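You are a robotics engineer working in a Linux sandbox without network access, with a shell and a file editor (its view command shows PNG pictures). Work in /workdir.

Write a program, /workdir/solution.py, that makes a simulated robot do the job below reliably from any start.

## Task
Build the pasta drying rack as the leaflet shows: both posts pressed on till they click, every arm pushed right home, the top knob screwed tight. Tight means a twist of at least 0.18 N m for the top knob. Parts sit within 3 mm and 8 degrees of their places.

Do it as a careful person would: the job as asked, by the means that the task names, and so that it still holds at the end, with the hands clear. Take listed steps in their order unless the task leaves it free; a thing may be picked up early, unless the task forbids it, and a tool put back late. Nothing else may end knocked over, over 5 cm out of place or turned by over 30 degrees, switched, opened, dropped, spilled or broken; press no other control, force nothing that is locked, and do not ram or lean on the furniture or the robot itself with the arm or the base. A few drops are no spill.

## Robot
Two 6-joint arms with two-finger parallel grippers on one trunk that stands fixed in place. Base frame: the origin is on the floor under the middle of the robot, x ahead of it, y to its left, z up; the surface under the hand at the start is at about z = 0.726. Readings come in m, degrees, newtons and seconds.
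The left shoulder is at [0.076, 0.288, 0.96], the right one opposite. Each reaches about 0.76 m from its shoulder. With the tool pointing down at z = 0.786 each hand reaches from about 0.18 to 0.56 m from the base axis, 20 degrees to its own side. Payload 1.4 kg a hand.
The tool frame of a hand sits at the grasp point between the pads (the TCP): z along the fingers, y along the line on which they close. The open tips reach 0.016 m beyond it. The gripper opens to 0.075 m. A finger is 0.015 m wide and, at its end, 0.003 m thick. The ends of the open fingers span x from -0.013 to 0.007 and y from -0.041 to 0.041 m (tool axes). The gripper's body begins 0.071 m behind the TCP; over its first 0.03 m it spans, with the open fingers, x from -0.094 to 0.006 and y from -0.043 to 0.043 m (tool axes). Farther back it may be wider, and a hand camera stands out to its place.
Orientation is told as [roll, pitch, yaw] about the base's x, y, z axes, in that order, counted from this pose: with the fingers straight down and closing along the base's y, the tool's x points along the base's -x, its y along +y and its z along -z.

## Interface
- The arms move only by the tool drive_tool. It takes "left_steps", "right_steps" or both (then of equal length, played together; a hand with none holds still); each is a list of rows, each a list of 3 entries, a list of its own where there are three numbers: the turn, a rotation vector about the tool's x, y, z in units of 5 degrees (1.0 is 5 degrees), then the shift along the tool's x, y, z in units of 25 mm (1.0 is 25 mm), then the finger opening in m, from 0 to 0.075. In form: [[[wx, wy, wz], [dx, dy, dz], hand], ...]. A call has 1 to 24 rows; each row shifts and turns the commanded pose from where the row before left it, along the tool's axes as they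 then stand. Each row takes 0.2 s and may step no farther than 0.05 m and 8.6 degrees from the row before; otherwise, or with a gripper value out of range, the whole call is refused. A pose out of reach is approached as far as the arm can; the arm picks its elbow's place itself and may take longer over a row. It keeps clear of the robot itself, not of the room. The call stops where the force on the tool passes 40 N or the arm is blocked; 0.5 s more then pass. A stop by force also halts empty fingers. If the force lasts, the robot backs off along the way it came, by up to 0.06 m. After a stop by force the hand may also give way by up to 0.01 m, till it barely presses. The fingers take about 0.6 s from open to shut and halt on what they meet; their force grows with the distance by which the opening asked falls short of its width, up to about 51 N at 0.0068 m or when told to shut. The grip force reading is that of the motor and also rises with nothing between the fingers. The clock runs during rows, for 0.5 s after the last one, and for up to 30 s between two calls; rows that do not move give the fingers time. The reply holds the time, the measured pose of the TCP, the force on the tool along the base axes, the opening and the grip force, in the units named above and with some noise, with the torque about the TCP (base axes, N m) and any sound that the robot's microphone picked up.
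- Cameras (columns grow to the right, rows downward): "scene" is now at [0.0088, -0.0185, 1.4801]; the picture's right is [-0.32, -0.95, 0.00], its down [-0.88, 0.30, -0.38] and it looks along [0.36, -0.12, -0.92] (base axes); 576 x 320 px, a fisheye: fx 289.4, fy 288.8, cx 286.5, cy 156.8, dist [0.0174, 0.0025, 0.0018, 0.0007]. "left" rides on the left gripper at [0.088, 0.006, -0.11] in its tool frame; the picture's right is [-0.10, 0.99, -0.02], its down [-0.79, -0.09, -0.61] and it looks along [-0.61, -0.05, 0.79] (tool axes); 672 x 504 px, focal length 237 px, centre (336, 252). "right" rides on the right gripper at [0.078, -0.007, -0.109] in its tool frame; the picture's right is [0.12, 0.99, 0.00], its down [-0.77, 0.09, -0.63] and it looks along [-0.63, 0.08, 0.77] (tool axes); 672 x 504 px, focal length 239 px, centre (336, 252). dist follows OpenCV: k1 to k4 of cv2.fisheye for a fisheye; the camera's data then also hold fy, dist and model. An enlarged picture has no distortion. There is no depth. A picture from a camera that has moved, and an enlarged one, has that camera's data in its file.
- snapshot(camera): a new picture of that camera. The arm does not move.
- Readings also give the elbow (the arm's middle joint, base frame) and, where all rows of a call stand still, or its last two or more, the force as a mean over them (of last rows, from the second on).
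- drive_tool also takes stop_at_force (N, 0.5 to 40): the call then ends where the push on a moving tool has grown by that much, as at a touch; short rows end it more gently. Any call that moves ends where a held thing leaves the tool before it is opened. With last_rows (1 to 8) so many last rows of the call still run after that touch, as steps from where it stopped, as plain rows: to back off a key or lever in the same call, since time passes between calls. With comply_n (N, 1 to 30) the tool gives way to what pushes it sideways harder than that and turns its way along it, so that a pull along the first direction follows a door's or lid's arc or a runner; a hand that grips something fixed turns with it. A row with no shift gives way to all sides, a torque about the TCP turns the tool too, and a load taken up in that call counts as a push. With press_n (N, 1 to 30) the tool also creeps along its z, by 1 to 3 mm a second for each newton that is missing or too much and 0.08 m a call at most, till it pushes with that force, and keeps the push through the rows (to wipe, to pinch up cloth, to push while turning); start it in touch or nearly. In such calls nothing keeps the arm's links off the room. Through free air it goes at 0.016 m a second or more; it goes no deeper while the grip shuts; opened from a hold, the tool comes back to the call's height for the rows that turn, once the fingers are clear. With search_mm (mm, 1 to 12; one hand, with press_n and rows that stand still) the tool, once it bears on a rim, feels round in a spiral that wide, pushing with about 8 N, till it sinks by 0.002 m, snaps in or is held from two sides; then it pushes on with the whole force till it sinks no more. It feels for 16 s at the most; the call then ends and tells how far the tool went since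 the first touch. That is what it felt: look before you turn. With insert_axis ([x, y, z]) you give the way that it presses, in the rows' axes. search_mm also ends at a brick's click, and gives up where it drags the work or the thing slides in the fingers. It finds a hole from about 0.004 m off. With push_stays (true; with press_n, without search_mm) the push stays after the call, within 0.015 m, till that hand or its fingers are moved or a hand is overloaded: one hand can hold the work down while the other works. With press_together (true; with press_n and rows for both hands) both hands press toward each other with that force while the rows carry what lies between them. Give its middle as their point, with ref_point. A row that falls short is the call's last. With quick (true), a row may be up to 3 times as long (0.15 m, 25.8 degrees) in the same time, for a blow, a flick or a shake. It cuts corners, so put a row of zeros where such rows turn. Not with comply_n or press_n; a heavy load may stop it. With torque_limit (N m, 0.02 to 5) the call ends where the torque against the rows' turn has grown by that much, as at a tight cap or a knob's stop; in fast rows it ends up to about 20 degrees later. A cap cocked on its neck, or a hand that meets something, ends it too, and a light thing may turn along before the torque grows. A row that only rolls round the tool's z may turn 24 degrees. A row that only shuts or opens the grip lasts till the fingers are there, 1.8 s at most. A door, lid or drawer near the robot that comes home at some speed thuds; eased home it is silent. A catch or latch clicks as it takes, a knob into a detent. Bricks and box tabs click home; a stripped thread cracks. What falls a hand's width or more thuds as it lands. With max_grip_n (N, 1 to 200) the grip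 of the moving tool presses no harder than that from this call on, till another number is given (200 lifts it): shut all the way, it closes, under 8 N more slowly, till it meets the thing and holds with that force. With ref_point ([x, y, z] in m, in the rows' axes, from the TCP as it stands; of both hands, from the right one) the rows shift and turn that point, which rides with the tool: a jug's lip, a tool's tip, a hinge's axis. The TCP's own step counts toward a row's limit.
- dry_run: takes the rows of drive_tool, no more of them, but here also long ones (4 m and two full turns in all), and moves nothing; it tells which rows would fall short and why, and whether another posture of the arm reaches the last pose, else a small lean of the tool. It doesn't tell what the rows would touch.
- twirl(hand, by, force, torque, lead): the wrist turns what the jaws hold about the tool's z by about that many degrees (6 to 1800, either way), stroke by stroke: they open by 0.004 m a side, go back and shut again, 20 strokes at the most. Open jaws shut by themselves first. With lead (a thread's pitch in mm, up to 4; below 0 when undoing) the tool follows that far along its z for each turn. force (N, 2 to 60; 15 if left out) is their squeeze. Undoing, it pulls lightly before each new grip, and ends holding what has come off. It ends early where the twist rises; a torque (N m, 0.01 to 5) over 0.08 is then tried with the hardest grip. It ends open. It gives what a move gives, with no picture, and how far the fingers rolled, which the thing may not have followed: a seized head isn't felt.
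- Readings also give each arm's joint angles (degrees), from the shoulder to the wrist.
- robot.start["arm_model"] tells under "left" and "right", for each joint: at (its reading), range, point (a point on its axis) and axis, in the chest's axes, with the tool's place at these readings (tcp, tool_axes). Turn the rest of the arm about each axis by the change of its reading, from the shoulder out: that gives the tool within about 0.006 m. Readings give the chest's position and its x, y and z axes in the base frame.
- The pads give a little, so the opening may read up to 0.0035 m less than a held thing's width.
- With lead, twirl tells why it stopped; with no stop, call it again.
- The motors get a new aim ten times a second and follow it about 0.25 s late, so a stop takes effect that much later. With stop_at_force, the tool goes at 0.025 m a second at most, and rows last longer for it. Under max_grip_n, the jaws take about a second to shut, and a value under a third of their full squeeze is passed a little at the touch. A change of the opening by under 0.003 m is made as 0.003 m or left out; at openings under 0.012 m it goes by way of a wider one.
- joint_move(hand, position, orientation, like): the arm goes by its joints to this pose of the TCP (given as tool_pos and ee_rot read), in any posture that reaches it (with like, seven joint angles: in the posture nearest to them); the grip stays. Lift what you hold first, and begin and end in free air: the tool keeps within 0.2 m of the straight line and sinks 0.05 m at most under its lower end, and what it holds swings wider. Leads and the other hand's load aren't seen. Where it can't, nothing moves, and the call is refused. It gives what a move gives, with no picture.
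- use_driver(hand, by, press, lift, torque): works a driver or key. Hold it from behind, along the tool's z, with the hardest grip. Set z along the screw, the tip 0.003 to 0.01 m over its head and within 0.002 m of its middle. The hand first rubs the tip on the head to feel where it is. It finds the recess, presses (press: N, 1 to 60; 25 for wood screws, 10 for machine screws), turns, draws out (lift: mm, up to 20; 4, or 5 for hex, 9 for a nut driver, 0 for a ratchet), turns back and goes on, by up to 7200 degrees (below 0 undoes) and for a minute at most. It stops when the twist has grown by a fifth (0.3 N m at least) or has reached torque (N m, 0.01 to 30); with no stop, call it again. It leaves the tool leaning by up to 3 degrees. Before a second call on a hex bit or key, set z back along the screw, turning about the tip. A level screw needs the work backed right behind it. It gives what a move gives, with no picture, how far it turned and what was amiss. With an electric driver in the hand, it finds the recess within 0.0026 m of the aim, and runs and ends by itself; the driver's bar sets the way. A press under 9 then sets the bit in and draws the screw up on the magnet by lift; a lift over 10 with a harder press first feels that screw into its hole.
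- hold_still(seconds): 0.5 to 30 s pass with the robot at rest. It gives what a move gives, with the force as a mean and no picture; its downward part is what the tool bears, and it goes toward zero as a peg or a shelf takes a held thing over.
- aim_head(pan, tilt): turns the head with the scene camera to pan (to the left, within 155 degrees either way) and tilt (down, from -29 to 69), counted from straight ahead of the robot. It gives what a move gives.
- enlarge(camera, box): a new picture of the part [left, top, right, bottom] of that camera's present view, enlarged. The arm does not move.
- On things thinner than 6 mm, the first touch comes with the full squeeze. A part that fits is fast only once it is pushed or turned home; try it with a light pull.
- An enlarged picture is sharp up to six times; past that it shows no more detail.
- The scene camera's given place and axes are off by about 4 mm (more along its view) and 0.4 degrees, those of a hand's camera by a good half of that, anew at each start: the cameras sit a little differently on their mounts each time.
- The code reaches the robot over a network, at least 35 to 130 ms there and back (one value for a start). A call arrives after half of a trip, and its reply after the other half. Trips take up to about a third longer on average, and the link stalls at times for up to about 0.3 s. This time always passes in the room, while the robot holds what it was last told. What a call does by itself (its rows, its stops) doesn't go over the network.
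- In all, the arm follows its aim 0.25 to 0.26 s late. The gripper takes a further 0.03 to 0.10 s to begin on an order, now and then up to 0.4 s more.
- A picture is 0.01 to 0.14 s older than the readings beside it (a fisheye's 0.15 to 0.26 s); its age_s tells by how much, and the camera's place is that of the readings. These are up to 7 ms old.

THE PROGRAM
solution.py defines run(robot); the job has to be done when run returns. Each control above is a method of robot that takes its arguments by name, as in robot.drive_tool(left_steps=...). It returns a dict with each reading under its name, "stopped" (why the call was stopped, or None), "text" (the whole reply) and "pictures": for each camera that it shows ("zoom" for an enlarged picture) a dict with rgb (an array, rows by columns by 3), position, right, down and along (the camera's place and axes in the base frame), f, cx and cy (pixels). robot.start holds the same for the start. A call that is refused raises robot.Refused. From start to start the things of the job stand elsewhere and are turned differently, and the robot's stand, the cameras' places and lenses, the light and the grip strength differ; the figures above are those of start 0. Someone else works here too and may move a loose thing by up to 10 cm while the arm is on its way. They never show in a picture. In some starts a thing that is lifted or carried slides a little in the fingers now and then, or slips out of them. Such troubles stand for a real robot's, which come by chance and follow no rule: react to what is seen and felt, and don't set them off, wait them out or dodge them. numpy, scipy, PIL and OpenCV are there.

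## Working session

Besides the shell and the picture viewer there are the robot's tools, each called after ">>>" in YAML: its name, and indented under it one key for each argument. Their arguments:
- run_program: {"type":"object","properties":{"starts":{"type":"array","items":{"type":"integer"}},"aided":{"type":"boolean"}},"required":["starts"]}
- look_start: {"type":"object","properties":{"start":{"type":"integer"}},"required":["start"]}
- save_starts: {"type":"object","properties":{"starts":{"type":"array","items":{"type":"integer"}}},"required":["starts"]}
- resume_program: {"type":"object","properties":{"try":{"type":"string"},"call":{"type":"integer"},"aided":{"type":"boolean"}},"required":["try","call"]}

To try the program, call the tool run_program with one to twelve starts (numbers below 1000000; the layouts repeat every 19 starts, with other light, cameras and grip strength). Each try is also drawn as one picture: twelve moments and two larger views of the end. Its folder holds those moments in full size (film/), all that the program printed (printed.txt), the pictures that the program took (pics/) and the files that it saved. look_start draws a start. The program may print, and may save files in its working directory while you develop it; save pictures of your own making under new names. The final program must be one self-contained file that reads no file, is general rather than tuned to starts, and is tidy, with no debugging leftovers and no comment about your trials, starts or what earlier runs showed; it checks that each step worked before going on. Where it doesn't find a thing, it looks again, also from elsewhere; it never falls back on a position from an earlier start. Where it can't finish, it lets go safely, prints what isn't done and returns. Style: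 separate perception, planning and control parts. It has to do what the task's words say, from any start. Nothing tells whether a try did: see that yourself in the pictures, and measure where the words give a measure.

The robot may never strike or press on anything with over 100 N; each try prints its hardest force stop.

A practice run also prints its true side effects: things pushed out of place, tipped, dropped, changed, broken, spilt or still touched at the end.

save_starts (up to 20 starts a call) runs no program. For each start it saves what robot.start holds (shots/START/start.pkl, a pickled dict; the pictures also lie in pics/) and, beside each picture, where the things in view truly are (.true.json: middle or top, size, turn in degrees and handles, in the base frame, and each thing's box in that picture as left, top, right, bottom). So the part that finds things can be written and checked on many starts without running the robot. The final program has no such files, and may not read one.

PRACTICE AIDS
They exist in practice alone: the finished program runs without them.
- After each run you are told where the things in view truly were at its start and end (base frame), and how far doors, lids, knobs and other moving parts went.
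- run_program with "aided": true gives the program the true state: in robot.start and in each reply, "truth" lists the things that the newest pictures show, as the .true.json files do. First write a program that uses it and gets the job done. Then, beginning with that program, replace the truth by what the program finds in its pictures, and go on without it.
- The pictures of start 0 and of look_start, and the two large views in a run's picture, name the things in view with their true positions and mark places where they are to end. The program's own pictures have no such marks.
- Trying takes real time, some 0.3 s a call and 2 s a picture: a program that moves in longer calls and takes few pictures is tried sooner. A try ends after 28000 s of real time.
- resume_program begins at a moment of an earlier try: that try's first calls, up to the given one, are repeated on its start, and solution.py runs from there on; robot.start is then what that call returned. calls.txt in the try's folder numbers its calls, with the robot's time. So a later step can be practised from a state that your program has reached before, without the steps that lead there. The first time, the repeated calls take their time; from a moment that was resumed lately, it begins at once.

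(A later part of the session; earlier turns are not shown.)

```bash
cd /workdir && cat src/g_planning.py
```

```text
# ======================================================================================
# Planning: clearances, routes and grasps
# ======================================================================================

HOVER, STAND_OFF = 50 * MM, 25 * MM


class Trouble(Exception):
    """A step that didn't work."""


class Clearance:
    """Tells how far one arm, with what it carries, stays from everything else."""

    def __init__(self, world, hand, opening=None, ignore=(), load=None):
        self.world, self.hand = world, hand
        carried = world.carried(hand.tool)
        things = [p for p in world.parts if p not in carried] + [world.board, world.plate] + world.other(hand).bodies
        things = [t for t in things + [world.leaflet] if t is not None and t not in ignore]
        berth = lambda thing: 0 if isinstance(thing, Part) else 4 * MM if thing is world.leaflet else 12 * MM
        self.balls = np.vstack([place_balls(t.world, t.shape.balls) + (0, 0, 0, berth(t)) for t in things])
        half = (hand.width if opening is None else opening) / 2
        on_tool = [(np.eye(4), hand.tool), (hand.camera.local, hand.camera), *zip((shift(half * Y), shift(-half * Y)), hand.fingers)]
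        self.members = [(-1, hand.tool.local @ T, node.shape) for T, node in on_tool]
        self.members += [(i, np.eye(4), hand.limbs[i - 1].shape) for i in (2, 3)]
        if load is None:
            load = np.vstack([np.zeros((0, 4))] + [place_balls(inv(hand.tool.world), p.balls) for p in carried])
        self.load = place_balls(hand.tool.local, load)

    @staticmethod
    def _placed(frames, points):
        return points @ frames[:, :3, :3].transpose(0, 2, 1) + frames[:, None, :3, 3]

    def _near(self, centres, reach):
        return self.balls[(norm(self.balls[:, :3] - centres) - self.balls[:, 3]).min(0) < reach]

    def __call__(self, joints, enough=0.03):
        """The clearance at each row of joints, up to enough; it is negative also where the row is out of reach."""
        joints = np.nan_to_num(np.atleast_2d(joints), nan=9.0)
        links = self.hand.links(joints)
        room = np.where(self.hand.kinematics.margin(joints) > 0, enough, -1.0)
        for index, offset, shape in self.members:
            frames, spare = links[index] @ offset, max(shape.slack - 1.5 * MM, 0)
            corners = self._placed(frames, shape.corners)
            room = np.minimum(room, (corners[..., 2] - self.world.ground(corners)).min(1) - spare)
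            near = self._near(self._placed(frames, shape.centre[None]), shape.radius + enough)
            local = self._placed(inv(frames), near[:, :3])
            for planes in shape.pieces if len(near) else ():
                room = np.minimum(room, ((local @ planes[:, :3].T + planes[:, 3]).max(2) - near[:, 3]).min(1) - spare)
        for ball, centres in zip(self.load, self._placed(links[-1], self.load[:, :3]).transpose(1, 0, 2)):
            room = np.minimum(room, centres[:, 2] - self.world.ground(centres) - ball[3])
            room = np.minimum(room, (norm(self.balls[:, :3] - centres[:, None]) - self.balls[:, 3]).min(1) - ball[3])
        return room


def leg(start, goal, step=2.5 * DEG):
    return np.linspace(start, goal, 2 + int(norm(np.nan_to_num(goal - start) * (1, 1, 1, 0.6, 0.5, 0.4)) / step))


class Planner:
    """Chooses routes and grasps. It moves nothing."""

    SHADOW = 0.2

    def __init__(self, world):
        self.world = world
        self.random = np.random.default_rng(0)

    def rest_pose(self, hand):
        """Beside the shoulder, out of the head's view of the work."""
        return shift(0.23, 0.46 * hand.side, 0.98) @ turn(2, 40 * DEG * hand.side) @ turn(1, 170 * DEG)

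    def route(self, hand, goal, berth=0.025):
        """Joint waypoints from where the arm is to the goal's joints."""
        clearance, start = Clearance(self.world, hand), hand.joints
        ends = np.array([start, goal])
        tight = clearance(ends)
        if tight[1] < -2 * MM:
            raise Trouble(f"the {hand.name} hand can't get there")

        def clear(a, b):
            rows = leg(a, b)
            away = norm((rows[:, None] - ends) * (1, 1, 1, 0.6, 0.5, 0.4))
            return (clearance(rows) >= np.minimum(berth, (tight - 1.5 * MM + 0.06 * away).min(1))).all()

        def exits(joints):
            T = hand.pose_at(joints)
            ways = [0.06 * Z, 0.13 * Z, -0.08 * T[:3, 2], 0.08 * hand.side * Y, 0.08 * Z - 0.08 * T[:3, 2], -0.08 * X]
            return [joints] + [q for q in hand.solve(np.array([shift(way) @ T for way in ways])) if clear(joints, q)]

        if clear(start, goal):
            return [start, goal]
        pairs = sorted(itertools.product(exits(start), exits(goal)), key=lambda p: norm(np.diff([start, *p, goal], axis=0)).sum())
        for a, b in pairs:
            if clear(a, b):
                return [start, a, b, goal]
        for attempt in range(400):
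            a, b = pairs[self.random.integers(len(pairs))]
            via = a + self.random.uniform(0, 1, 6) * (b - a) + self.random.normal(0, (12 + attempt / 12) * DEG, 6)
            if clearance(via)[0] >= berth and abs(hand.pose_at(via)[1, 3]) < 0.55 and clear(a, via) and clear(via, b):
                return [start, a, via, b, goal]
        raise Trouble(f"no free route for the {hand.name} hand")

    def retreat(self, hand):
        """Where an open hand draws back to: along its fingers if it can, else more or less upward."""
        T = hand.tool.world
        ways = np.array([0.9 * HOVER * size * unit(up * Z - T[:3, 2]) for size in (1, 0.6) for up in (0, 0.5, 1.5, 10)])
        joints = hand.solve(np.array([[shift(share * way) @ T for way in ways] for share in (0.3, 0.6, 1)]))
        room = Clearance(self.world, hand)(joints.reshape(-1, 6), 2 * MM).reshape(3, -1)
        return shift(ways[np.argmax(room.sum(0))]) @ T

    def lookouts(self, hand, count):
        """Joints, as different as can be, from which the hand's camera overlooks its half of the board."""
        world, chosen, poses = self.world, [], []
        for _ in range(1500):
            target = place(world.board.world, (self.random.uniform(-0.03, 0.05), hand.side * self.random.uniform(0, 0.2), 0))
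            slant, way, roll = self.random.uniform((125, -180, -180), (175, 180, 180)) * DEG
            camera = shift(target) @ turn(2, way) @ turn(1, slant) @ turn(2, roll) @ shift(0, 0.04, -self.random.uniform(0.26, 0.36))
            poses.append(camera @ inv(hand.mount))
        joints = hand.solve(np.array(poses))
        joints = joints[(hand.kinematics.margin(joints) > 15 * DEG) & (np.abs(joints[:, 4] - np.pi / 2) < 50 * DEG)]
        joints = joints[Clearance(world, hand)(joints, 0.06) >= 0.06]
        chosen = [joints.mean(0)]
        for _ in range(count):
            chosen.append(joints[norm((joints[:, None] - chosen) / joints.std(0)).min(1).argmax()])
        return sorted(chosen[1:], key=lambda q: q[5])

    def room_for(self, part, poses):
        """How far a part would lie from all other things at each of these poses."""
        world = self.world
        things = [p for p in world.parts if part not in p.chain()] + [world.board]
        others = np.vstack([place_balls(t.world, t.shape.balls) for t in things + [world.leaflet] if t is not None])
        own = [place_balls(T, part.shape.balls)[:, None] for T in poses]
        return np.array([(norm(balls[..., :3] - others[:, :3]) - balls[..., 3] - others[:, 3]).min() for balls in own])

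    def site(self):
        """Where to build: a pose on the board whose y axis is the line on which the two hands push in a pair of arms."""
        world, kit = self.world, self.world.kit
        limit = (Kit.BOARD[0] - 62) * kit.mm
        spots = place(world.board.world, [(x, y, 0) for x in np.linspace(-limit, limit, 19) for y in np.arange(-10, 11) * 0.01])
        room = self.room_for(world.foot, [shift(spot) for spot in spots])
        cost = 3 * np.exp(-room / (4 * MM)) + np.square(place(inv(world.board.world), spots)[:, 1] / 0.06)
        for part in world.loose("hub") + world.loose("short post") + world.loose("knob"):
            cost += np.exp(-np.square(norm(spots - part.middle) / 0.15))
        sites = np.array([[shift(spot) @ turn(2, yaw * DEG) for yaw in range(-20, 21, 5)] for spot in spots])
        arms = [shift(height * kit.mm * Z) @ kit.seats("arm", "hub")[0] for height in (160, 221)]
        holds = [shift(0.085 * Z) @ turn(2, np.pi) @ turn(1, 240 * DEG), shift(0.115 * Z) @ turn(1, 145 * DEG)]
        strain = sum(np.exp(-hand.ease(sites @ turn(2, hand.side * np.pi / 2) @ arm @ hold).clip(-0.2) / (12 * DEG))
                     for hand in world.hands for arm in arms for hold in holds)
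        return sites[np.unravel_index(np.argmin(cost[:, None] + strain), strain.shape)]

    def grasps(self, part, style):
        """Tool poses in the part's frame, and what each costs."""
        if part.kind == "hub":
            ways = (np.arange(6) + 0.5) * np.pi / 3
        else:
            ways = heading(part.world[2, :3]) + np.arange(24) * np.pi / 12
        height, tilt, depth, way = np.array(list(itertools.product(style.heights, style.tilts, style.depths, ways)), float).T
        poses = turn(2, way) @ turn(1, tilt * DEG)
        poses[:, :3, 3] = np.outer(height * self.world.kit.mm, Z) - poses[:, :3, 2] * (16 - depth[:, None]) * MM
        lean, rise = (part.world @ poses)[:, 2, 1:3].T
        usable = (rise < -0.1) & (np.abs(lean) < 0.55)
        return poses[usable], (style.cost(height, tilt, depth) + np.square(lean / 0.25))[usable]

    def choose(self, part, errand, style, below=np.inf):
        """The best hold by which a part can be taken and brought to one of the errand's goals, or None."""
        world, best, empty = self.world, Hold(below), np.zeros((0, 4))
        grasps, base = self.grasps(part, style)
        taking = np.array([hover(part, part.world @ grasps, share) for share in (0, 0.3, 1)])
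        for hand in (hand for hand in errand.hands if not hand.held):
            first = hand.ease(taking).min(0)
            usable = np.flatnonzero((first > 2 * DEG) & (base < best.cost))
            leaving = hand.solve(errand.stations(np.array(errand.goals)[:, None] @ grasps[usable]))
            second = hand.kinematics.margin(leaving).min(0)
            costs = np.where(second > 4 * DEG, 4 * np.exp(-second / (12 * DEG)), np.inf) + np.c_[errand.costs]
            costs += base[usable] + 2 * np.exp(-first[usable] / (8 * DEG))
            for opening, extra in style.openings(world.kit):
                before = Clearance(world, hand, opening, (), empty)
                after = Clearance(world, hand, opening, world.carried(part.chain()[-1]), empty)
                for i in np.argsort(costs.min(0)):
                    if costs[:, i].min() + extra >= best.cost:
                        break
                    totals = costs[:, i] + extra + cramp(before(hand.solve(taking[:, usable[i]]), 0.01).min(), 1.5 * MM)
                    for k in np.argsort(totals)[:6]:
                        if totals[k] < best.cost:
                            cost = totals[k] + cramp(after(leaving[:, k, i], 0.02).min(), 4 * MM)
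                            if cost < best.cost:
                                best = Hold(cost, hand, part, part.world, grasps[usable[i]], errand.goals[k], opening)
        return best if best.hand else None

    def direct(self, parts, errand):
        """A hold on the first of these loose parts that is easy to bring to a goal, else the best one, or None."""
        best = Hold(np.inf)
        for part in parts:
            for twin in part.twins() if best.cost > 4 else ():
                with part.imagined(twin):
                    best = self.choose(part, errand, CARRYING[part.kind], best.cost) or best
        return best if best.hand else None

    def resting_places(self, part, like, count):
        """Poses, lying as in the pose like or else standing, on free and flat spots away from the rack."""
        world, (deep, wide) = self.world, np.array(Kit.BOARD) * self.world.kit.mm
        axis = like[:3, 2] * ((0, 0, 1) if abs(like[2, 2]) > 0.7 else (1, 1, 0))
        attitudes = [frame(axis, like[:3, 0])] + [np.eye(4)] * (part.kind in ("hub", "knob", "short post"))
        poses = []
        for x, y, yaw in self.random.uniform((0.04 - deep, -wide, 0), (deep + 0.12, wide, 2 * np.pi), (12 * count, 3)):
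            T = turn(2, yaw) @ attitudes[len(poses) % len(attitudes)] @ shift(-part.shape.centre)
            spot, corners = place(world.board.world, (x, y, 0)), place(T, part.shape.corners)
            under = world.ground(spot + np.r_[0.6 * corners, wreath(0.025, 0, 0, 8)[:, :3]])
            if np.ptp(under) == 0 and world.plausible(spot) and norm((spot - world.foot.middle)[:2]) > self.SHADOW:
                poses.append(shift(*spot[:2], under[0] - corners[:, 2].min()) @ T)
        return [T for T, room in zip(poses, self.room_for(part, poses)) if room > 15 * MM][:count]

    def aside(self, part, like, hands):
        """The errand of laying a part on a free spot near the pose like, within easy reach and not behind the rack."""
        places = self.resting_places(part, like, 120)
        spots = np.array(places)[:, :3, 3]
        moves = np.array([norm(difference(T, like) / units(200, 120)) for T in places])
        reach = np.min([norm((spots - hand.kinematics.base)[:, :2]) for hand in self.world.hands], 0)
        behind = np.exp(-np.square((spots - self.world.foot.middle)[:, 1] / 0.15))
        return Errand(hands, places, HOVER * Z, moves + (reach / 0.48) ** 8 + 4 * behind + 2 * np.exp(-self.room_for(part, places) / 0.03))

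    def detour(self, parts, errand, below):
        """A hold by which a part can be laid where it is easy to take for an errand, or nearer to that; else None."""
        for part in parts[:2]:
            places, costs, hold = [], [], None
            for _ in range(8):
                for T in self.resting_places(part, part.world, 60):
                    with part.imagined(T):
                        costs.append((self.choose(part, errand, CARRYING[part.kind], 8) or Hold(np.inf)).cost)
                    places.append(T)
                good = [T for T, cost in zip(places, costs) if cost < np.inf][:30]
                if good:
                    further = [10 + min(norm(difference(T, G) / units(100, 20)) for G in good) for T in places]
                    laying = Errand(self.world.hands, places, HOVER * Z, np.minimum(costs, further))
                    hold = self.choose(part, laying, MOVING[part.kind], below)
                if hold and hold.cost < 5 + len(places) / 60:
                    break
            if hold:
                return hold
        return None

    def best_goal(self, hand, errand):
        """The goal that a hand can best bring its part to, or None."""
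        room, grasp = Clearance(self.world, hand, load=np.zeros((0, 4))), inv(hand.held.local)
        best = (np.inf, None)
        for goal, cost in zip(errand.goals, itertools.cycle(errand.costs)):
            joints = hand.solve(errand.stations(goal @ grasp))
            ease = hand.kinematics.margin(joints).min()
            spare = room(joints).min() if ease > 0 else -1
            if spare > -1.5 * MM:
                cost += 4 * np.exp(-ease / (12 * DEG)) + 4 * np.exp(-spare / (6 * MM))
                best = (cost, goal) if cost < best[0] else best
        return best[1]

    def screwing_grasp(self):
        """The tool's pose in the knob's frame that lets the hand swing farthest round it."""
        return shift(18 * self.world.kit.mm * Z) @ turn(1, 143 * DEG) @ shift(-10 * MM * Z)

    def way_back(self, hand):
        """Where a hand is to lay down what it holds: where it came from if it can, else on a free spot."""
        goal = self.best_goal(hand, Errand([hand], [hand.origin], HOVER * Z))
        goal = self.best_goal(hand, self.aside(hand.held, hand.origin, [hand])) if goal is None else goal
        if goal is None:
            raise Trouble(f"there is no place for the {hand.held.kind}")
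        return goal


def cramp(room, scale):
    """What it costs to work with so little room."""
    return 3 * np.exp(-room / scale) if room > 0.5 * MM else np.inf


def hover(part, tool, share=1.0):
    """Where the tool waits before it takes a part: above a loose one, and drawn back from one on the rack."""
    return shift(share * HOVER * Z) @ tool if part.parent is None else tool @ shift(-share * HOVER * Z)


class Errand:
    """Poses, to one of which one of these hands is to bring a part; way_out leads from there to where it waits first."""

    def __init__(self, hands, goals, way_out=0 * Z, costs=(0,)):
        self.hands, self.goals, self.costs = hands, goals, np.array(costs)
        self.moves, self.seats = [np.eye(4), shift(way_out)], None

    @classmethod
    def onto(cls, under, kind, seats, hands):
        """The errand of bringing a part of this kind to one of these seats on another, and of twisting it there."""
        goals = [under.world @ seat for seat in seats]
        errand = cls(hands, goals, goals[0][:3, 2] * (under.kit.entry(kind, under.kind) + STAND_OFF))
        errand.moves += [goals[0] @ turn(2, spin * DEG) @ inv(goals[0]) for spin in (-30, 30) if kind == "knob"]
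        errand.seats = seats
        return errand

    def stations(self, tool):
        """The tool's poses at the goal, before it and after it."""
        return np.array([move @ tool for move in self.moves] + [tool @ shift(-HOVER * Z)])


class Hold:
    """A plan to take a part: its pose when the plan was made, the tool's pose in its frame, and its goal."""

    def __init__(self, cost, hand=None, part=None, origin=None, grasp=None, goal=None, opening=None):
        self.cost, self.hand, self.part, self.origin = cost, hand, part, origin
        self.grasp, self.goal, self.opening = grasp, goal, opening


class Mate:
    """A held part and the seat that it is to take on the part under it."""

    def __init__(self, hand, under, seat):
        self.hand, self.part, self.under = hand, hand.held, under
        self.seat, self.entry = seat, under.kit.entry(hand.held.kind, under.kind)

    @property
    def home(self):
        return self.under.world @ self.seat

    @property
    def offset(self):
        return gap(inv(self.home) @ self.part.world)

    @property
    def height(self):
        """How far the part still has to go along its axis."""
        return self.offset[2]

    def tool_at(self, height, spin=0):
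        return self.home @ shift(height * Z) @ turn(2, spin) @ inv(self.part.local)


class Style:
    """How a kind of part is best held. Heights run along its axis; a tilt of 180 degrees is straight from
    above, and less than that puts the hand's camera lower; depths tell how far the finger tips pass its axis."""

    def __init__(self, width, heights, tilts, best_tilts, depths):
        self.width, self.heights, self.tilts, self.best_tilts, self.depths = width, heights, tilts, best_tilts, depths

    def cost(self, height, tilt, depth):
        slant = np.square(np.subtract.outer(self.best_tilts, tilt) / 30).min(0)
        return np.abs(height - self.heights[0]) / 30 + slant + np.abs(depth - self.depths[0]) / 8

    def openings(self, kit):
        """How wide the fingers may stand as they come, and what that costs."""
        return [(min(Hand.OPEN, self.width * kit.mm + spare * MM), cost) for spare, cost in ((18, 0), (9, 1.5))]


CARRYING = {"foot": Style(42, (25,), range(130, 211, 10), [170], (6, 4)),
            "long post": Style(26, (75, 55, 95, 120), range(100, 261, 10), [120], (12, 8, 5)),
            "hub": Style(52.5, (14, 18), range(120, 231, 4), [140], (12, 8, 4, 0)),
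            "arm": Style(11, (92, 104, 80, 68), [*range(100, 151, 10), *range(210, 271, 10)], [135, 225], (8, 6, 4, 2)),
            "short post": Style(26, (22,), range(95, 261, 5), [130], (12, 8, 5)),
            "knob": Style(30, (18,), range(110, 221, 5), [143], (6,))}
MOVING = {kind: Style(style.width, style.heights + {"arm": (56, 44)}.get(kind, ()), range(30, 331, 10),
                      range(60, 301, 30), style.depths) for kind, style in CARRYING.items()}
PRESSING = {"long post": Style(26, (130,), range(120, 171, 10), [150], (12,)),
            "hub": Style(52.5, (14,), range(100, 231, 10), [140], (12, 8, 5)),
            "arm": Style(11, (115,), range(120, 166, 5), [140], (12,)),
            "short post": Style(26, (24,), range(120, 171, 10), [150], (12,)),
            "knob": CARRYING["knob"]}
```

```bash
cd /workdir && cat src/f_eyes.py src/h_control.py
```

```text
# ======================================================================================
# Perception: taking pictures and keeping the world up to date
# ======================================================================================


class Eyes:
    """Takes pictures and corrects the world's poses by them."""

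    PLAY = spread(1.8, 0.5) + spread(0, (0.4, 0.4, 0.6), shift(-0.044, 0, -0.17))
    ENOUGH = 0.62

    def __init__(self, link, world):
        self.link, self.world = link, world
        self.lenses = {name: (data["f"], np.array([data["cx"], data["cy"]]), np.array(data["rgb"].shape[1::-1]))
                       for name, data in link.start["pictures"].items()}

    def _enlarge(self, name, camera, middle, size):
        whole = self.lenses[name][2]
        size = np.minimum(size, whole)
        corner = np.clip(middle - size / 2, 0, whole - size)
        reply = self.link.call("enlarge", camera=name, box=[int(v) for v in (*corner, *(corner + size))])
        data = reply["pictures"]["zoom"]
        if name == "scene":
            self.world.head.local = camera_pose(data)
        return Picture(data, camera)

    def shoot(self, hand, points, border=10 * MM):
        """A picture of these points from a hand's camera, or from the head if hand is None."""
        name, camera = (hand.name, hand.camera) if hand else ("scene", self.world.scene)
        f, centre, whole = self.lenses[name]
        local = place(inv(camera.world), points)
        plane = local[:, :2] / np.maximum(local[:, 2:], 0.01)
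        pixels = np.clip(centre + f * (plane if hand else unit(plane) * np.arctan(norm(plane))[:, None]), 0, whole)
        aspect = np.array([1, 0.75 if hand else 1])
        wide = ((np.ptp(pixels, axis=0) + 2 * border * f / np.median(norm(local))) / aspect).max()
        return self._enlarge(name, camera, (pixels.min(0) + pixels.max(0)) / 2, max(wide, whole[0] / 6) * aspect)

    def aim(self, pan):
        self.link.call("aim_head", pan=pan, tilt=58)
        self.link.call("hold_still", seconds=0.5)

    def tiles(self):
        """Six enlarged pictures from the head that cover the table in front of the robot."""
        f, centre, _ = self.lenses["scene"]
        return [self._enlarge("scene", self.world.scene, centre + f * np.array([u, v]), np.full(2, 0.47 * f))
                for u in (-0.43, 0, 0.43) for v in (-0.12, 0.19)]

    def first_survey(self):
        """Finds the board, the leaflet and the parts. Returns the pictures, or None if the work isn't seen."""
        world, pictures = self.world, self.tiles()
        world.parts = []
        seen = PlanView(pictures, world.top).board()
        if seen is None:
            return None
        world.kit.resize(seen[1] / (2 * Kit.BOARD[1] * MM))
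        world.board.local = seen[0] @ shift(-Kit.BOARD[0] * world.kit.mm * X)
        survey = Survey(world, pictures)
        edge = survey.leaflet()
        world.leaflet = None if edge is None else Leaflet(edge)
        scale = survey.gauge()
        if scale is None:
            return None
        world.kit.resize(scale)
        Fit(pictures, [world.board], {world.board: spread((6, 6, 0), (0, 0, 1))}, world.bodies()).run()
        self.complete(survey)
        return pictures

    def missing(self):
        counts = {kind: count - sum(p.kind == kind for p in self.world.parts) for kind, count in Kit.COUNT.items()}
        return {kind: count for kind, count in counts.items() if count}

    def complete(self, survey):
        for kind in ("foot", "long post", "arm", "hub", "knob", "short post"):
            if kind in self.missing():
                self.world.parts += survey.find(kind, self.missing()[kind])

    def resurvey(self):
        """Looks over the table anew, forgets the parts that aren't where they were, and searches for them."""
        world, pictures = self.world, self.tiles()
        Fit(pictures, [world.board], {world.board: spread((4, 4, 0), (0, 0, 0.7))}, world.bodies()).run()
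        if len(world.rack) > 1 and not self._find_rack(pictures):
            raise Trouble("the rack isn't seen standing")
        for part in [part for part in world.parts if not part.home and world.carried(part) == [part]]:
            if part.chain()[-1] in world.parts:
                if part.parent:
                    self._slide(pictures, part)
                fit = Fit(pictures, [part], {part: 4 * self._play(part, 2)}, world.bodies()).run()
                if fit.denies(part, self.ENOUGH):
                    log("gone", part.kind, "%.2f %d" % (fit.certainty(part), fit.support()[1]))
                    world.parts.remove(part)
        self.complete(Survey(world, pictures))

    def _find_rack(self, pictures):
        """Finds the rack again, also if it has been slid. Tells whether it was found."""
        foot, start = self.world.foot, self.world.foot.world
        for reach in (0, 4):
            guesses = [shift(*slide, 0) @ start for slide in itertools.product(np.arange(-reach, reach + 1) * 0.03, repeat=2)]
            best_fit(pictures, foot, guesses, lambda _: foot.level_spread(9, 0.2, 0.2, 0), [self.world.plate])
            if self._find_turn(pictures) > self.ENOUGH:
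                return True
        foot.world = start
        return False

    def _find_turn(self, pictures):
        """Finds how the rack is turned. Returns the share of edges that agree."""
        world, foot, results = self.world, self.world.foot, []
        for guess in [foot.world @ turn(2, angle * DEG) for angle in range(-28, 32, 4)]:
            foot.world = guess
            fit = Fit(pictures, world.rack, {**self._hands_play(), foot: self._play(foot, 3)}, world.bodies()).run()
            results.append((fit.support()[0], foot.world))
            fit.undo()
        share, foot.world = max(results, key=lambda result: result[0])
        log("find turn", np.round([r[0] for r in results], 2))
        return share

    def sight(self, hand, first):
        """Finds where a hand's camera is from the parts that it sees. Returns the picture and the joints."""
        world = self.world
        whole = self.lenses[hand.name][2]
        picture = self._enlarge(hand.name, hand.camera, whole * (0.5, 0.42), whole * 0.55)
        bodies, start, axis, results = world.parts + [world.board], hand.tool.local, shift(-0.044 * X), []
        for roll in (0, 2.5, -2.5, 5, -5, 7.5, -7.5)[:7 if first else 3]:
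            hand.tool.local = start @ axis @ turn(2, roll * DEG) @ inv(axis)
            Fit([picture], bodies, {hand.tool: spread(5, 2.5 if first else 1.2)}, world.bodies()).run(tolerances=(3,))
            fit = Fit([picture], bodies, {hand.tool: spread(4, 1)}, world.bodies()).run()
            results.append((fit.support()[0], hand.tool.local))
            if results[-1][0] > 0.8:
                break
        share, best = max(results, key=lambda result: result[0])
        hand.tool.local = best if share > 0.6 else start
        picture.camera = Node(hand.camera.world)
        picture.blockers = [Node(body.world, None, body.shape) for body in hand.bodies]
        return (picture, hand.joints) if share > 0.6 else None

    def calibrate(self, tiles, sights):
        """Finds the errors of the joints and the cameras, and the true size and place of the work.

        First all pictures are brought to agree with each other, then with the joints' readings.
        """
        world = self.world
        things = world.parts + [world.board]
        views = [(hand, *view) for hand in sights for view in sights[hand]]
        free = {part: loose_spread(part) / 4 for part in world.parts}
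        free.update({picture.camera: spread(4, 1) for _, picture, _ in views})
        free.update({world.scene: spread(6, 0.5), world.board: spread((2, 2, 0.2), (0.02, 0.02, 0.3))})
        Fit(tiles + [view[1] for view in views], things, free, [world.plate]).run(False, (1.0, 0.5, 0.3))

        def moved(T, x):
            lever = T[:3, 3] - centre
            return shift(centre + x[:3]) @ turn(2, x[3]) @ pose(T, lever * (1 + x[4]))

        def misfit(x):
            errors = dict(zip(world.hands, x[5:].reshape(2, 2, 6)))
            rows = [gap(inv(world.head.world) @ moved(world.scene.world, x)) / units(4.5, 0.4)]
            for hand, picture, joints in views:
                camera = hand.kinematics.forward(joints + errors[hand][0]) @ hand.camera.local @ nudge(errors[hand][1])
                rows.append(gap(inv(camera) @ moved(picture.camera.world, x)) / units(1.2, 0.3))
            for zero, mount in errors.values():
                rows += [zero / DEG / (0.7, 0.7, 0.7, 1.5, 1.5, 4), mount / units(2, 0.25)]
            return np.concatenate(rows)

        centre = world.board.middle
        result = least_squares(misfit, np.zeros(29), x_scale=0.01, loss="cauchy", f_scale=3)
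        x = result.x
        world.kit.resize(world.kit.mm / MM * (1 + x[4]))
        for node in things + [world.scene] + [world.leaflet] * (world.leaflet is not None):
            node.world = moved(node.world, x)
        for hand, (zero, mount) in zip(world.hands, x[5:].reshape(2, 2, 6)):
            hand.zero, hand.camera.local, hand.tool.local = zero, hand.camera.local @ nudge(mount), np.eye(4)
            hand.update(self.link.reply)
        return result

    def _play(self, part, across):
        """How far a part may have moved against what carries it; the rack may have slid by across mm."""
        if part.parent is None:
            tall = len(self.world.carried(part)) > 1
            return part.level_spread(across, 0.2, 0.2, 0.5 * across) if tall else loose_spread(part) / 4
        if not isinstance(part.parent, Part):
            return spread((0.7, 0.3, 0.7), (0.7, 1.2, 0.7), inv(part.local))
        if part.kind == "arm":
            return spread((0.2, 0.2, 0.5 if part.home else 1.5), (0.8, 0.8, 0))
        return spread((0.15, 0.15, 0.15 if part.home else 1), (0.2, 0.2, 1))

    def _hands_play(self):
        return {hand.tool: self.PLAY for hand in self.world.hands}

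    def _fit(self, pictures, parts, across, first=True):
        """Fits these parts of the rack and in the hands. If its hubs and arms don't agree, the rack may have turned."""
        free = {**self._hands_play(), **{part: self._play(part, across) for part in parts}}
        fit = Fit(pictures, parts, free, self.world.bodies()).run()
        show(fit)
        share, count = fit.support([part for part in self.world.rack if part.kind in ("hub", "arm") and part.home])
        if first and share < 0.72 and count > 30:
            fit.undo()
            self._find_turn(pictures)
            return self._fit(pictures, parts, across, False)
        return fit

    def _rephase(self, pictures, part):
        """Finds anew how a part with six-sided ends is turned about its own axis."""
        if part.kind in ("foot", "long post", "short post"):
            guesses = [part.world @ turn(2, angle * DEG) for angle in (0, -10, 10, -20, 20, 30)]
            best_fit(pictures, part, guesses, lambda _: spread(0.3, (0.2, 0.2, 6)), self.world.bodies(), False)

    def locate(self, hand, part, unsure=1):
        """Looks at a loose part from the hand above it, and if need be from the head too. Tells whether it is about there."""
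        world, pictures = self.world, []
        for eye, play in ((hand, self._play(part, 2) * unsure ** 2), (None, part.level_spread(5, 4, 5, 8))):
            pictures.append(self.shoot(eye, part.corners, 25 * MM))
            fit = Fit(pictures, world.parts + [world.board], {hand.tool: self.PLAY, part: play}, world.bodies()).run()
            show(fit)
            log("locate", part.kind, sup(fit, [part], None), "%.2f" % fit.certainty(part), mm(hand.tool.local))
            if fit.certainty(part) >= self.ENOUGH:
                self._rephase(pictures, part)
                return True
            fit.undo()
        return False

    def in_hand(self, hand):
        """Finds how the held part sits in the fingers, also after it has slid. Tells whether it was seen."""
        part, blockers = hand.held, self.world.bodies()
        pictures, start, before = [self.shoot(hand, part.corners, 15 * MM)], part.local, part.world
        unsure = lambda _: spread((2, 0.7, 2), (1.5, 3, 1.5), inv(part.local))
        share = best_fit(pictures, part, [before], unsure, blockers)
        if share < 0.85:
            guesses = [hand.tool.world @ shift(drop * MM * Z) @ turn(1, tilt * DEG) @ start @ shift(slide * MM * Z)
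                       for tilt in (0, -10, 10, -20, 20) for slide, drop in ((0, 0), (0, 5), (-8, 0), (8, 0), (-16, 0), (16, 0))]
            share = best_fit(pictures, part, guesses, unsure, blockers, favour=0.1)
        log("in hand", part.kind, "%.2f" % share, mm(inv(start) @ part.local))
        if share < self.ENOUGH:
            part.local = start
        return share >= self.ENOUGH

    def mating(self, mate, across=2):
        """Measures a held part against its seat. Tells whether both were seen."""
        world, part = self.world, mate.part
        axis = place(mate.home, np.outer((mate.entry - 0.05, mate.entry + 0.04), Z))
        pictures = [self.shoot(mate.hand, axis, 28 * MM), self.shoot(None, np.r_[axis, part.corners], 25 * MM)]
        fit = self._fit(pictures, world.rack + [part], across)
        log("look", sup(fit, world.rack, [part]), (mate.offset / units(1, 1)).round(1), "doubt %.2f" % (fit.doubt(part, mate.under, part.world[:3, 3]) / MM), (world.foot.middle / MM).round(1))
        if min(fit.support([part])[0], fit.support(world.rack)[0]) < self.ENOUGH:
            fit.undo()
            return False
        return True

    def _slide(self, pictures, part):
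        """Finds how deep a part sits in its seat, where it may have sunk by itself. Returns the share of edges that agree."""
        home, entry = part.parent.world @ part.seat, part.kit.entry(part.kind, part.parent.kind)
        guesses = [part.world] + [home @ shift(height * Z) for height in np.arange(0, entry, 4 * MM)]
        return best_fit(pictures, part, guesses, lambda _: 4 * self._play(part, 0), self.world.bodies(), favour=0.1)

    def rack(self, hands=(), across=2):
        """Looks at the whole rack from the head and from these hands. Tells whether all of it is there."""
        rack = self.world.rack
        points = np.vstack([part.corners for part in rack])
        top = points[points[:, 2] > points[:, 2].max() - 0.06]
        pictures = [self.shoot(hand, top) for hand in hands] + [self.shoot(None, points)]
        fit = self._fit(pictures, rack, across)
        doubtful = [part for part in rack if part.parent and not part.home and fit.denies(part, 0.75)]
        if doubtful:
            fit.undo()
            self._fit(pictures, [part for part in rack if part not in doubtful], across)
            for part in doubtful:
                self._slide(pictures, part)
            fit = self._fit(pictures, rack, across)
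        log("rack", sup(fit, rack), (self.world.foot.middle / MM).round(1), *[p.kind[:3] + "%.1f" % (p.offset[2] / MM) + ("" if p.home else "(%.2f)" % fit.certainty(p)) for p in rack if p.parent])
        if fit.support()[0] < self.ENOUGH or any(fit.denies(part, 0.5) for part in doubtful):
            fit.undo()
            return False
        return True
# ======================================================================================
# Control: driving the soft arms
# ======================================================================================


class Link:
    """Passes calls to the robot, and each reply's readings on to the world."""

    def __init__(self, robot, world):
        self.robot, self.world = robot, world
        self.start = self.reply = robot.start

    def call(self, name, **arguments):
        try:
            reply = getattr(self.robot, name)(**arguments)
        except self.robot.Refused as refusal:
            raise Trouble(f"the robot refused {name}: {refusal}") from None
        if "left_tool_pos" in reply:
            self.reply = reply
            for hand in self.world.hands:
                hand.update(reply)
        for hand in self.world.hands:
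            if hand.mate and any(sound in str(reply.get("heard")) for sound in ("snap", "click")):
                hand.held.clicked = True
        return reply


class Controller:
    """Moves the arms. It keeps track of each commanded pose, from which the rows of a call go on."""

    FRICTION = np.array([0.43, 0.38, 0.5, 0.62, 0.66, 0.6]) * DEG
    SCATTER = np.array([0.2, 0.17, 0.2, 0.13, 0.08, 0.08]) * DEG
    STRETCHED = np.array([0, 0.6, 0.6, 0.2, 0, 0]) * DEG
    STIFFNESS = np.array([80.0, 80.0, 80.0, 10.0, 10.0, 10.0])
    FLEX, MOST_WINDUP = 0.06, 27 * DEG

    def __init__(self, link, world, planner):
        self.link, self.world, self.planner = link, world, planner

    @staticmethod
    def strides(hand, path):
        """The steps between rows of joints, where 1 is the longest that a row may take."""
        poses = hand.kinematics.forward(path)
        steps = inv(poses[:-1]) @ poses[1:]
        return np.maximum(norm(steps[:, :3, 3]) / 0.045, norm(rot_log(steps)) / (7.5 * DEG)) + 1e-9

    def play(self, paths, **options):
        """Commands each hand through its rows of joints, all together. Returns why it stopped, or None."""
        count = max(map(len, paths.values()))
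        paths = {hand: np.array([self.commanded(hand), *path] + [path[-1]] * (count - len(path))) for hand, path in paths.items()}
        pieces = np.ceil(np.max([self.strides(*item) for item in paths.items()], 0) / 1.03).astype(int)
        steps = {}
        for hand, path in paths.items():
            rows = steps[hand.name + "_steps"] = []
            for T in hand.kinematics.forward(np.vstack([np.linspace(a, b, n + 1)[1:] for a, b, n in zip(path, path[1:], pieces)])):
                step, hand.aim = gap(inv(hand.aim) @ T).round(9), T
                rows.append([(step[3:] / (5 * DEG)).tolist(), (step[:3] / 0.025).tolist(), float(hand.opening)])
        for first in range(0, pieces.sum(), 24):
            reply = self.link.call("drive_tool", **{key: rows[first:first + 24] for key, rows in steps.items()}, **options)
            if reply["stopped"] or any("hand out of reach" in key for key in reply):
                for hand in paths:
                    hand.aim = hand.reading
                return reply["stopped"] or "out of reach"
        return None

    def jump(self, hand, joints):
        """Lets the robot find its own way to these joints, which sets the commanded pose anew."""
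        T = hand.kinematics.forward(joints)
        angles = Rotation.from_matrix(T[:3, :3] @ np.diag([-1.0, 1.0, -1.0])).as_euler("xyz", degrees=True)
        self.link.call("joint_move", hand=hand.name, position=T[:3, 3].tolist(), orientation=angles.tolist(),
                       like=np.insert(joints / DEG, 2, 0).tolist())
        hand.aim = T

    def lead(self, hand, joints, ways, spring=0):
        """How far the command has to run ahead of joints that move these ways (-1 to 1), against friction and sag.

        spring is how far each joint's spring is to be wound up besides, to push on something.
        """
        own = hand.kinematics.weight(joints) / self.STIFFNESS
        load = -9.81 * (Kit.MASS[hand.held.kind] if hand.held else 0) * hand.kinematics.jacobian(joints)[2] / self.STIFFNESS - spring
        return (self.FRICTION + 0.15 * np.abs(own + load)) * ways - 0.025 * own - load

    def rows(self, hand, waypoints, pace):
        """Rows along joint waypoints that start and end gently; pace 1 is the longest step allowed."""
        dense = np.vstack([leg(a, b, 0.5 * DEG) for a, b in zip(waypoints, waypoints[1:])])
        way, speed = np.r_[0, np.cumsum(self.strides(hand, dense))], [1.0]
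        while sum(speed) * pace < way[-1]:
            count = len(speed) + 1
            speed = [min(1.0, (i + 1) / 3, (count - i) / 3) for i in range(count)]
        marks = np.cumsum(speed) / sum(speed) * way[-1]
        return np.array([np.interp(marks, way, column) for column in dense.T]).T

    def commanded(self, hand):
        return hand.kinematics.inverse(hand.aim)

    def travel(self, hand, goal):
        """Takes an arm to these joints by a free route."""
        route = self.planner.route(hand, goal)
        rows = self.rows(hand, [self.commanded(hand)] + route[1:], 0.7 if hand.held else 1.0)
        stop = self.play({hand: rows})
        if stop:
            raise Trouble(f"the {hand.name} hand was stopped on its way: {stop}")
        self.jump(hand, goal + self.lead(hand, goal, np.clip((goal - hand.joints) / (0.4 * DEG), -0.8, 0.8)))

    @staticmethod
    def line(hand, T, count):
        """So many rows of joints that take the tool to this pose, with what it holds going straight."""
        ends = hand.tool.world @ hand.point, T @ hand.point
        return hand.solve(np.array([blend(*ends, t) for t in np.linspace(0, 1, count)]) @ inv(hand.point))

    def glide(self, goals, pace=0.25):
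        """Moves each hand's tool in a straight line to its goal."""
        paths = {}
        for hand, T in goals.items():
            line = self.line(hand, T, 16)
            margins = hand.kinematics.margin(line)
            if margins.min() < min(margins[0], 0) - 1.5 * DEG:
                raise Trouble(f"the {hand.name} hand can't reach along its line")
            rows = self.rows(hand, line, pace)
            ways = np.clip(np.diff(np.r_[line[:1], rows], axis=0) / (0.1 * DEG), -1, 1)
            led = [q + self.lead(hand, q, way) for q, way in zip(rows, ways)]
            paths[hand] = [*led, led[-1], rows[-1]]
        stop = self.play(paths)
        if stop:
            raise Trouble(f"a hand was stopped on its line: {stop}")

    def correction(self, hand, T, leeway):
        """How far a tool is from its goal in leeways, now and after a tap, and the steps of the fewest joints for that tap.

        leeway tells what it may be off along and round the axes of the held part, or else of the tool.
        """
        now, goal = hand.tool.world @ hand.point, T @ hand.point
        weigh = np.kron(np.eye(2), goal[:3, :3].T) / leeway[:, None]
        slopes, miss = weigh @ hand.kinematics.jacobian(hand.joints, now[:3, 3]), weigh @ difference(goal, now)
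        scatter = self.SCATTER + self.STRETCHED * min(1, np.exp((48 * DEG - hand.joints[2]) / (12 * DEG)))
        options = []
        for used in list(itertools.product((0, 1), repeat=6))[1:]:
            step = np.linalg.lstsq(np.r_[slopes * used, np.eye(6) / (10 * DEG)], np.r_[miss, np.zeros(6)], rcond=None)[0]
            left, noise = norm(miss - slopes @ step), norm(norm(slopes.T) * scatter * used)
            options.append((np.hypot(3 * left, noise), np.hypot(left, noise), step * used))
        return norm(miss), *min(options, key=lambda option: option[0])[1:]

    def tap(self, steps, learn=True):
        """Knocks joints over their friction by these steps, and learns how hard a knock that takes."""
        before, paths = {hand: hand.joints for hand in steps}, {}
        for hand, step in steps.items():
            q, ways = hand.joints, np.sign(step) * np.where(step > 0, *hand.stiction)
            knock = q + self.lead(hand, q, ways) + step + np.clip(0.2 * step, -0.2 * DEG, 0.2 * DEG)
            paths[hand] = [knock, knock, q + step + self.lead(hand, q, 0)]
        self.play(paths)
        for hand, step in steps.items():
            log('tap', hand.name[0], (step / DEG).round(2), ((hand.joints - before[hand]) / DEG).round(2))
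            if learn:
                went = (hand.joints - before[hand]) * np.sign(step)
                lack = np.where(went < 0.04 * DEG, np.maximum(np.abs(step), 0.13 * DEG), 0.5 * (np.abs(step) - went))
                change = np.clip(lack / (self.lead(hand, hand.joints, 1) - self.lead(hand, hand.joints, 0)), -0.2, 0.3)
                hand.stiction = np.clip(hand.stiction + change * np.array([step > 0, step < 0]), 0.5, 3)

    def settle(self, goals, leeway=units(1.5, 2), tries=8):
        """Taps the joints until each tool is within the leeway of its goal, or as near as taps will bring it."""
        for k in range(tries):
            fixes = {hand: self.correction(hand, T, leeway) for hand, T in goals.items()}
            steps = {hand: step for hand, (miss, after, step) in fixes.items() if miss > max(1, after * (0.5 + k / tries))}
            if not steps:
                break
            self.tap(steps)

    def press(self, goals, loads):
        """Leans each tool toward its goal, where it would put this force and torque on the held part's end.

        Each joint is a spring, so each is commanded beyond its place by its own share of the load.
        Returns whether that could be done.
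        """
        paths, springs = {}, {}
        count = 2 + int(max(norm(difference(T, hand.tool.world)[3:]) for hand, T in goals.items()) / (3 * DEG))
        for hand, T in goals.items():
            line, paths[hand] = self.line(hand, T, count), []
            for before, joints in zip(line, line[1:]):
                point = (hand.pose_at(joints) @ hand.point)[:3, 3]
                spring = springs[hand] = hand.kinematics.jacobian(joints, point).T @ loads[hand] / self.STIFFNESS
                windup = self.lead(hand, joints, np.clip((joints - before) / (0.25 * DEG), -0.8, 0.8), spring)
                paths[hand].append(joints + windup + self.FLEX * spring - hand.flex)
                if not np.abs(windup).max() < self.MOST_WINDUP or hand.kinematics.margin(paths[hand][-1]) < -1.5 * DEG:
                    return False
        for hand, path in paths.items():
            hand.flex = self.FLEX * springs[hand]
            paths[hand] = [(self.commanded(hand) + path[0]) / 2, *path, path[-1], path[-1]]
        return not self.play(paths)

    def grip(self, openings, **options):
        for hand, opening in openings.items():
            hand.opening = opening
        self.play({hand: [self.commanded(hand)] * 3 for hand in openings}, **options)
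```

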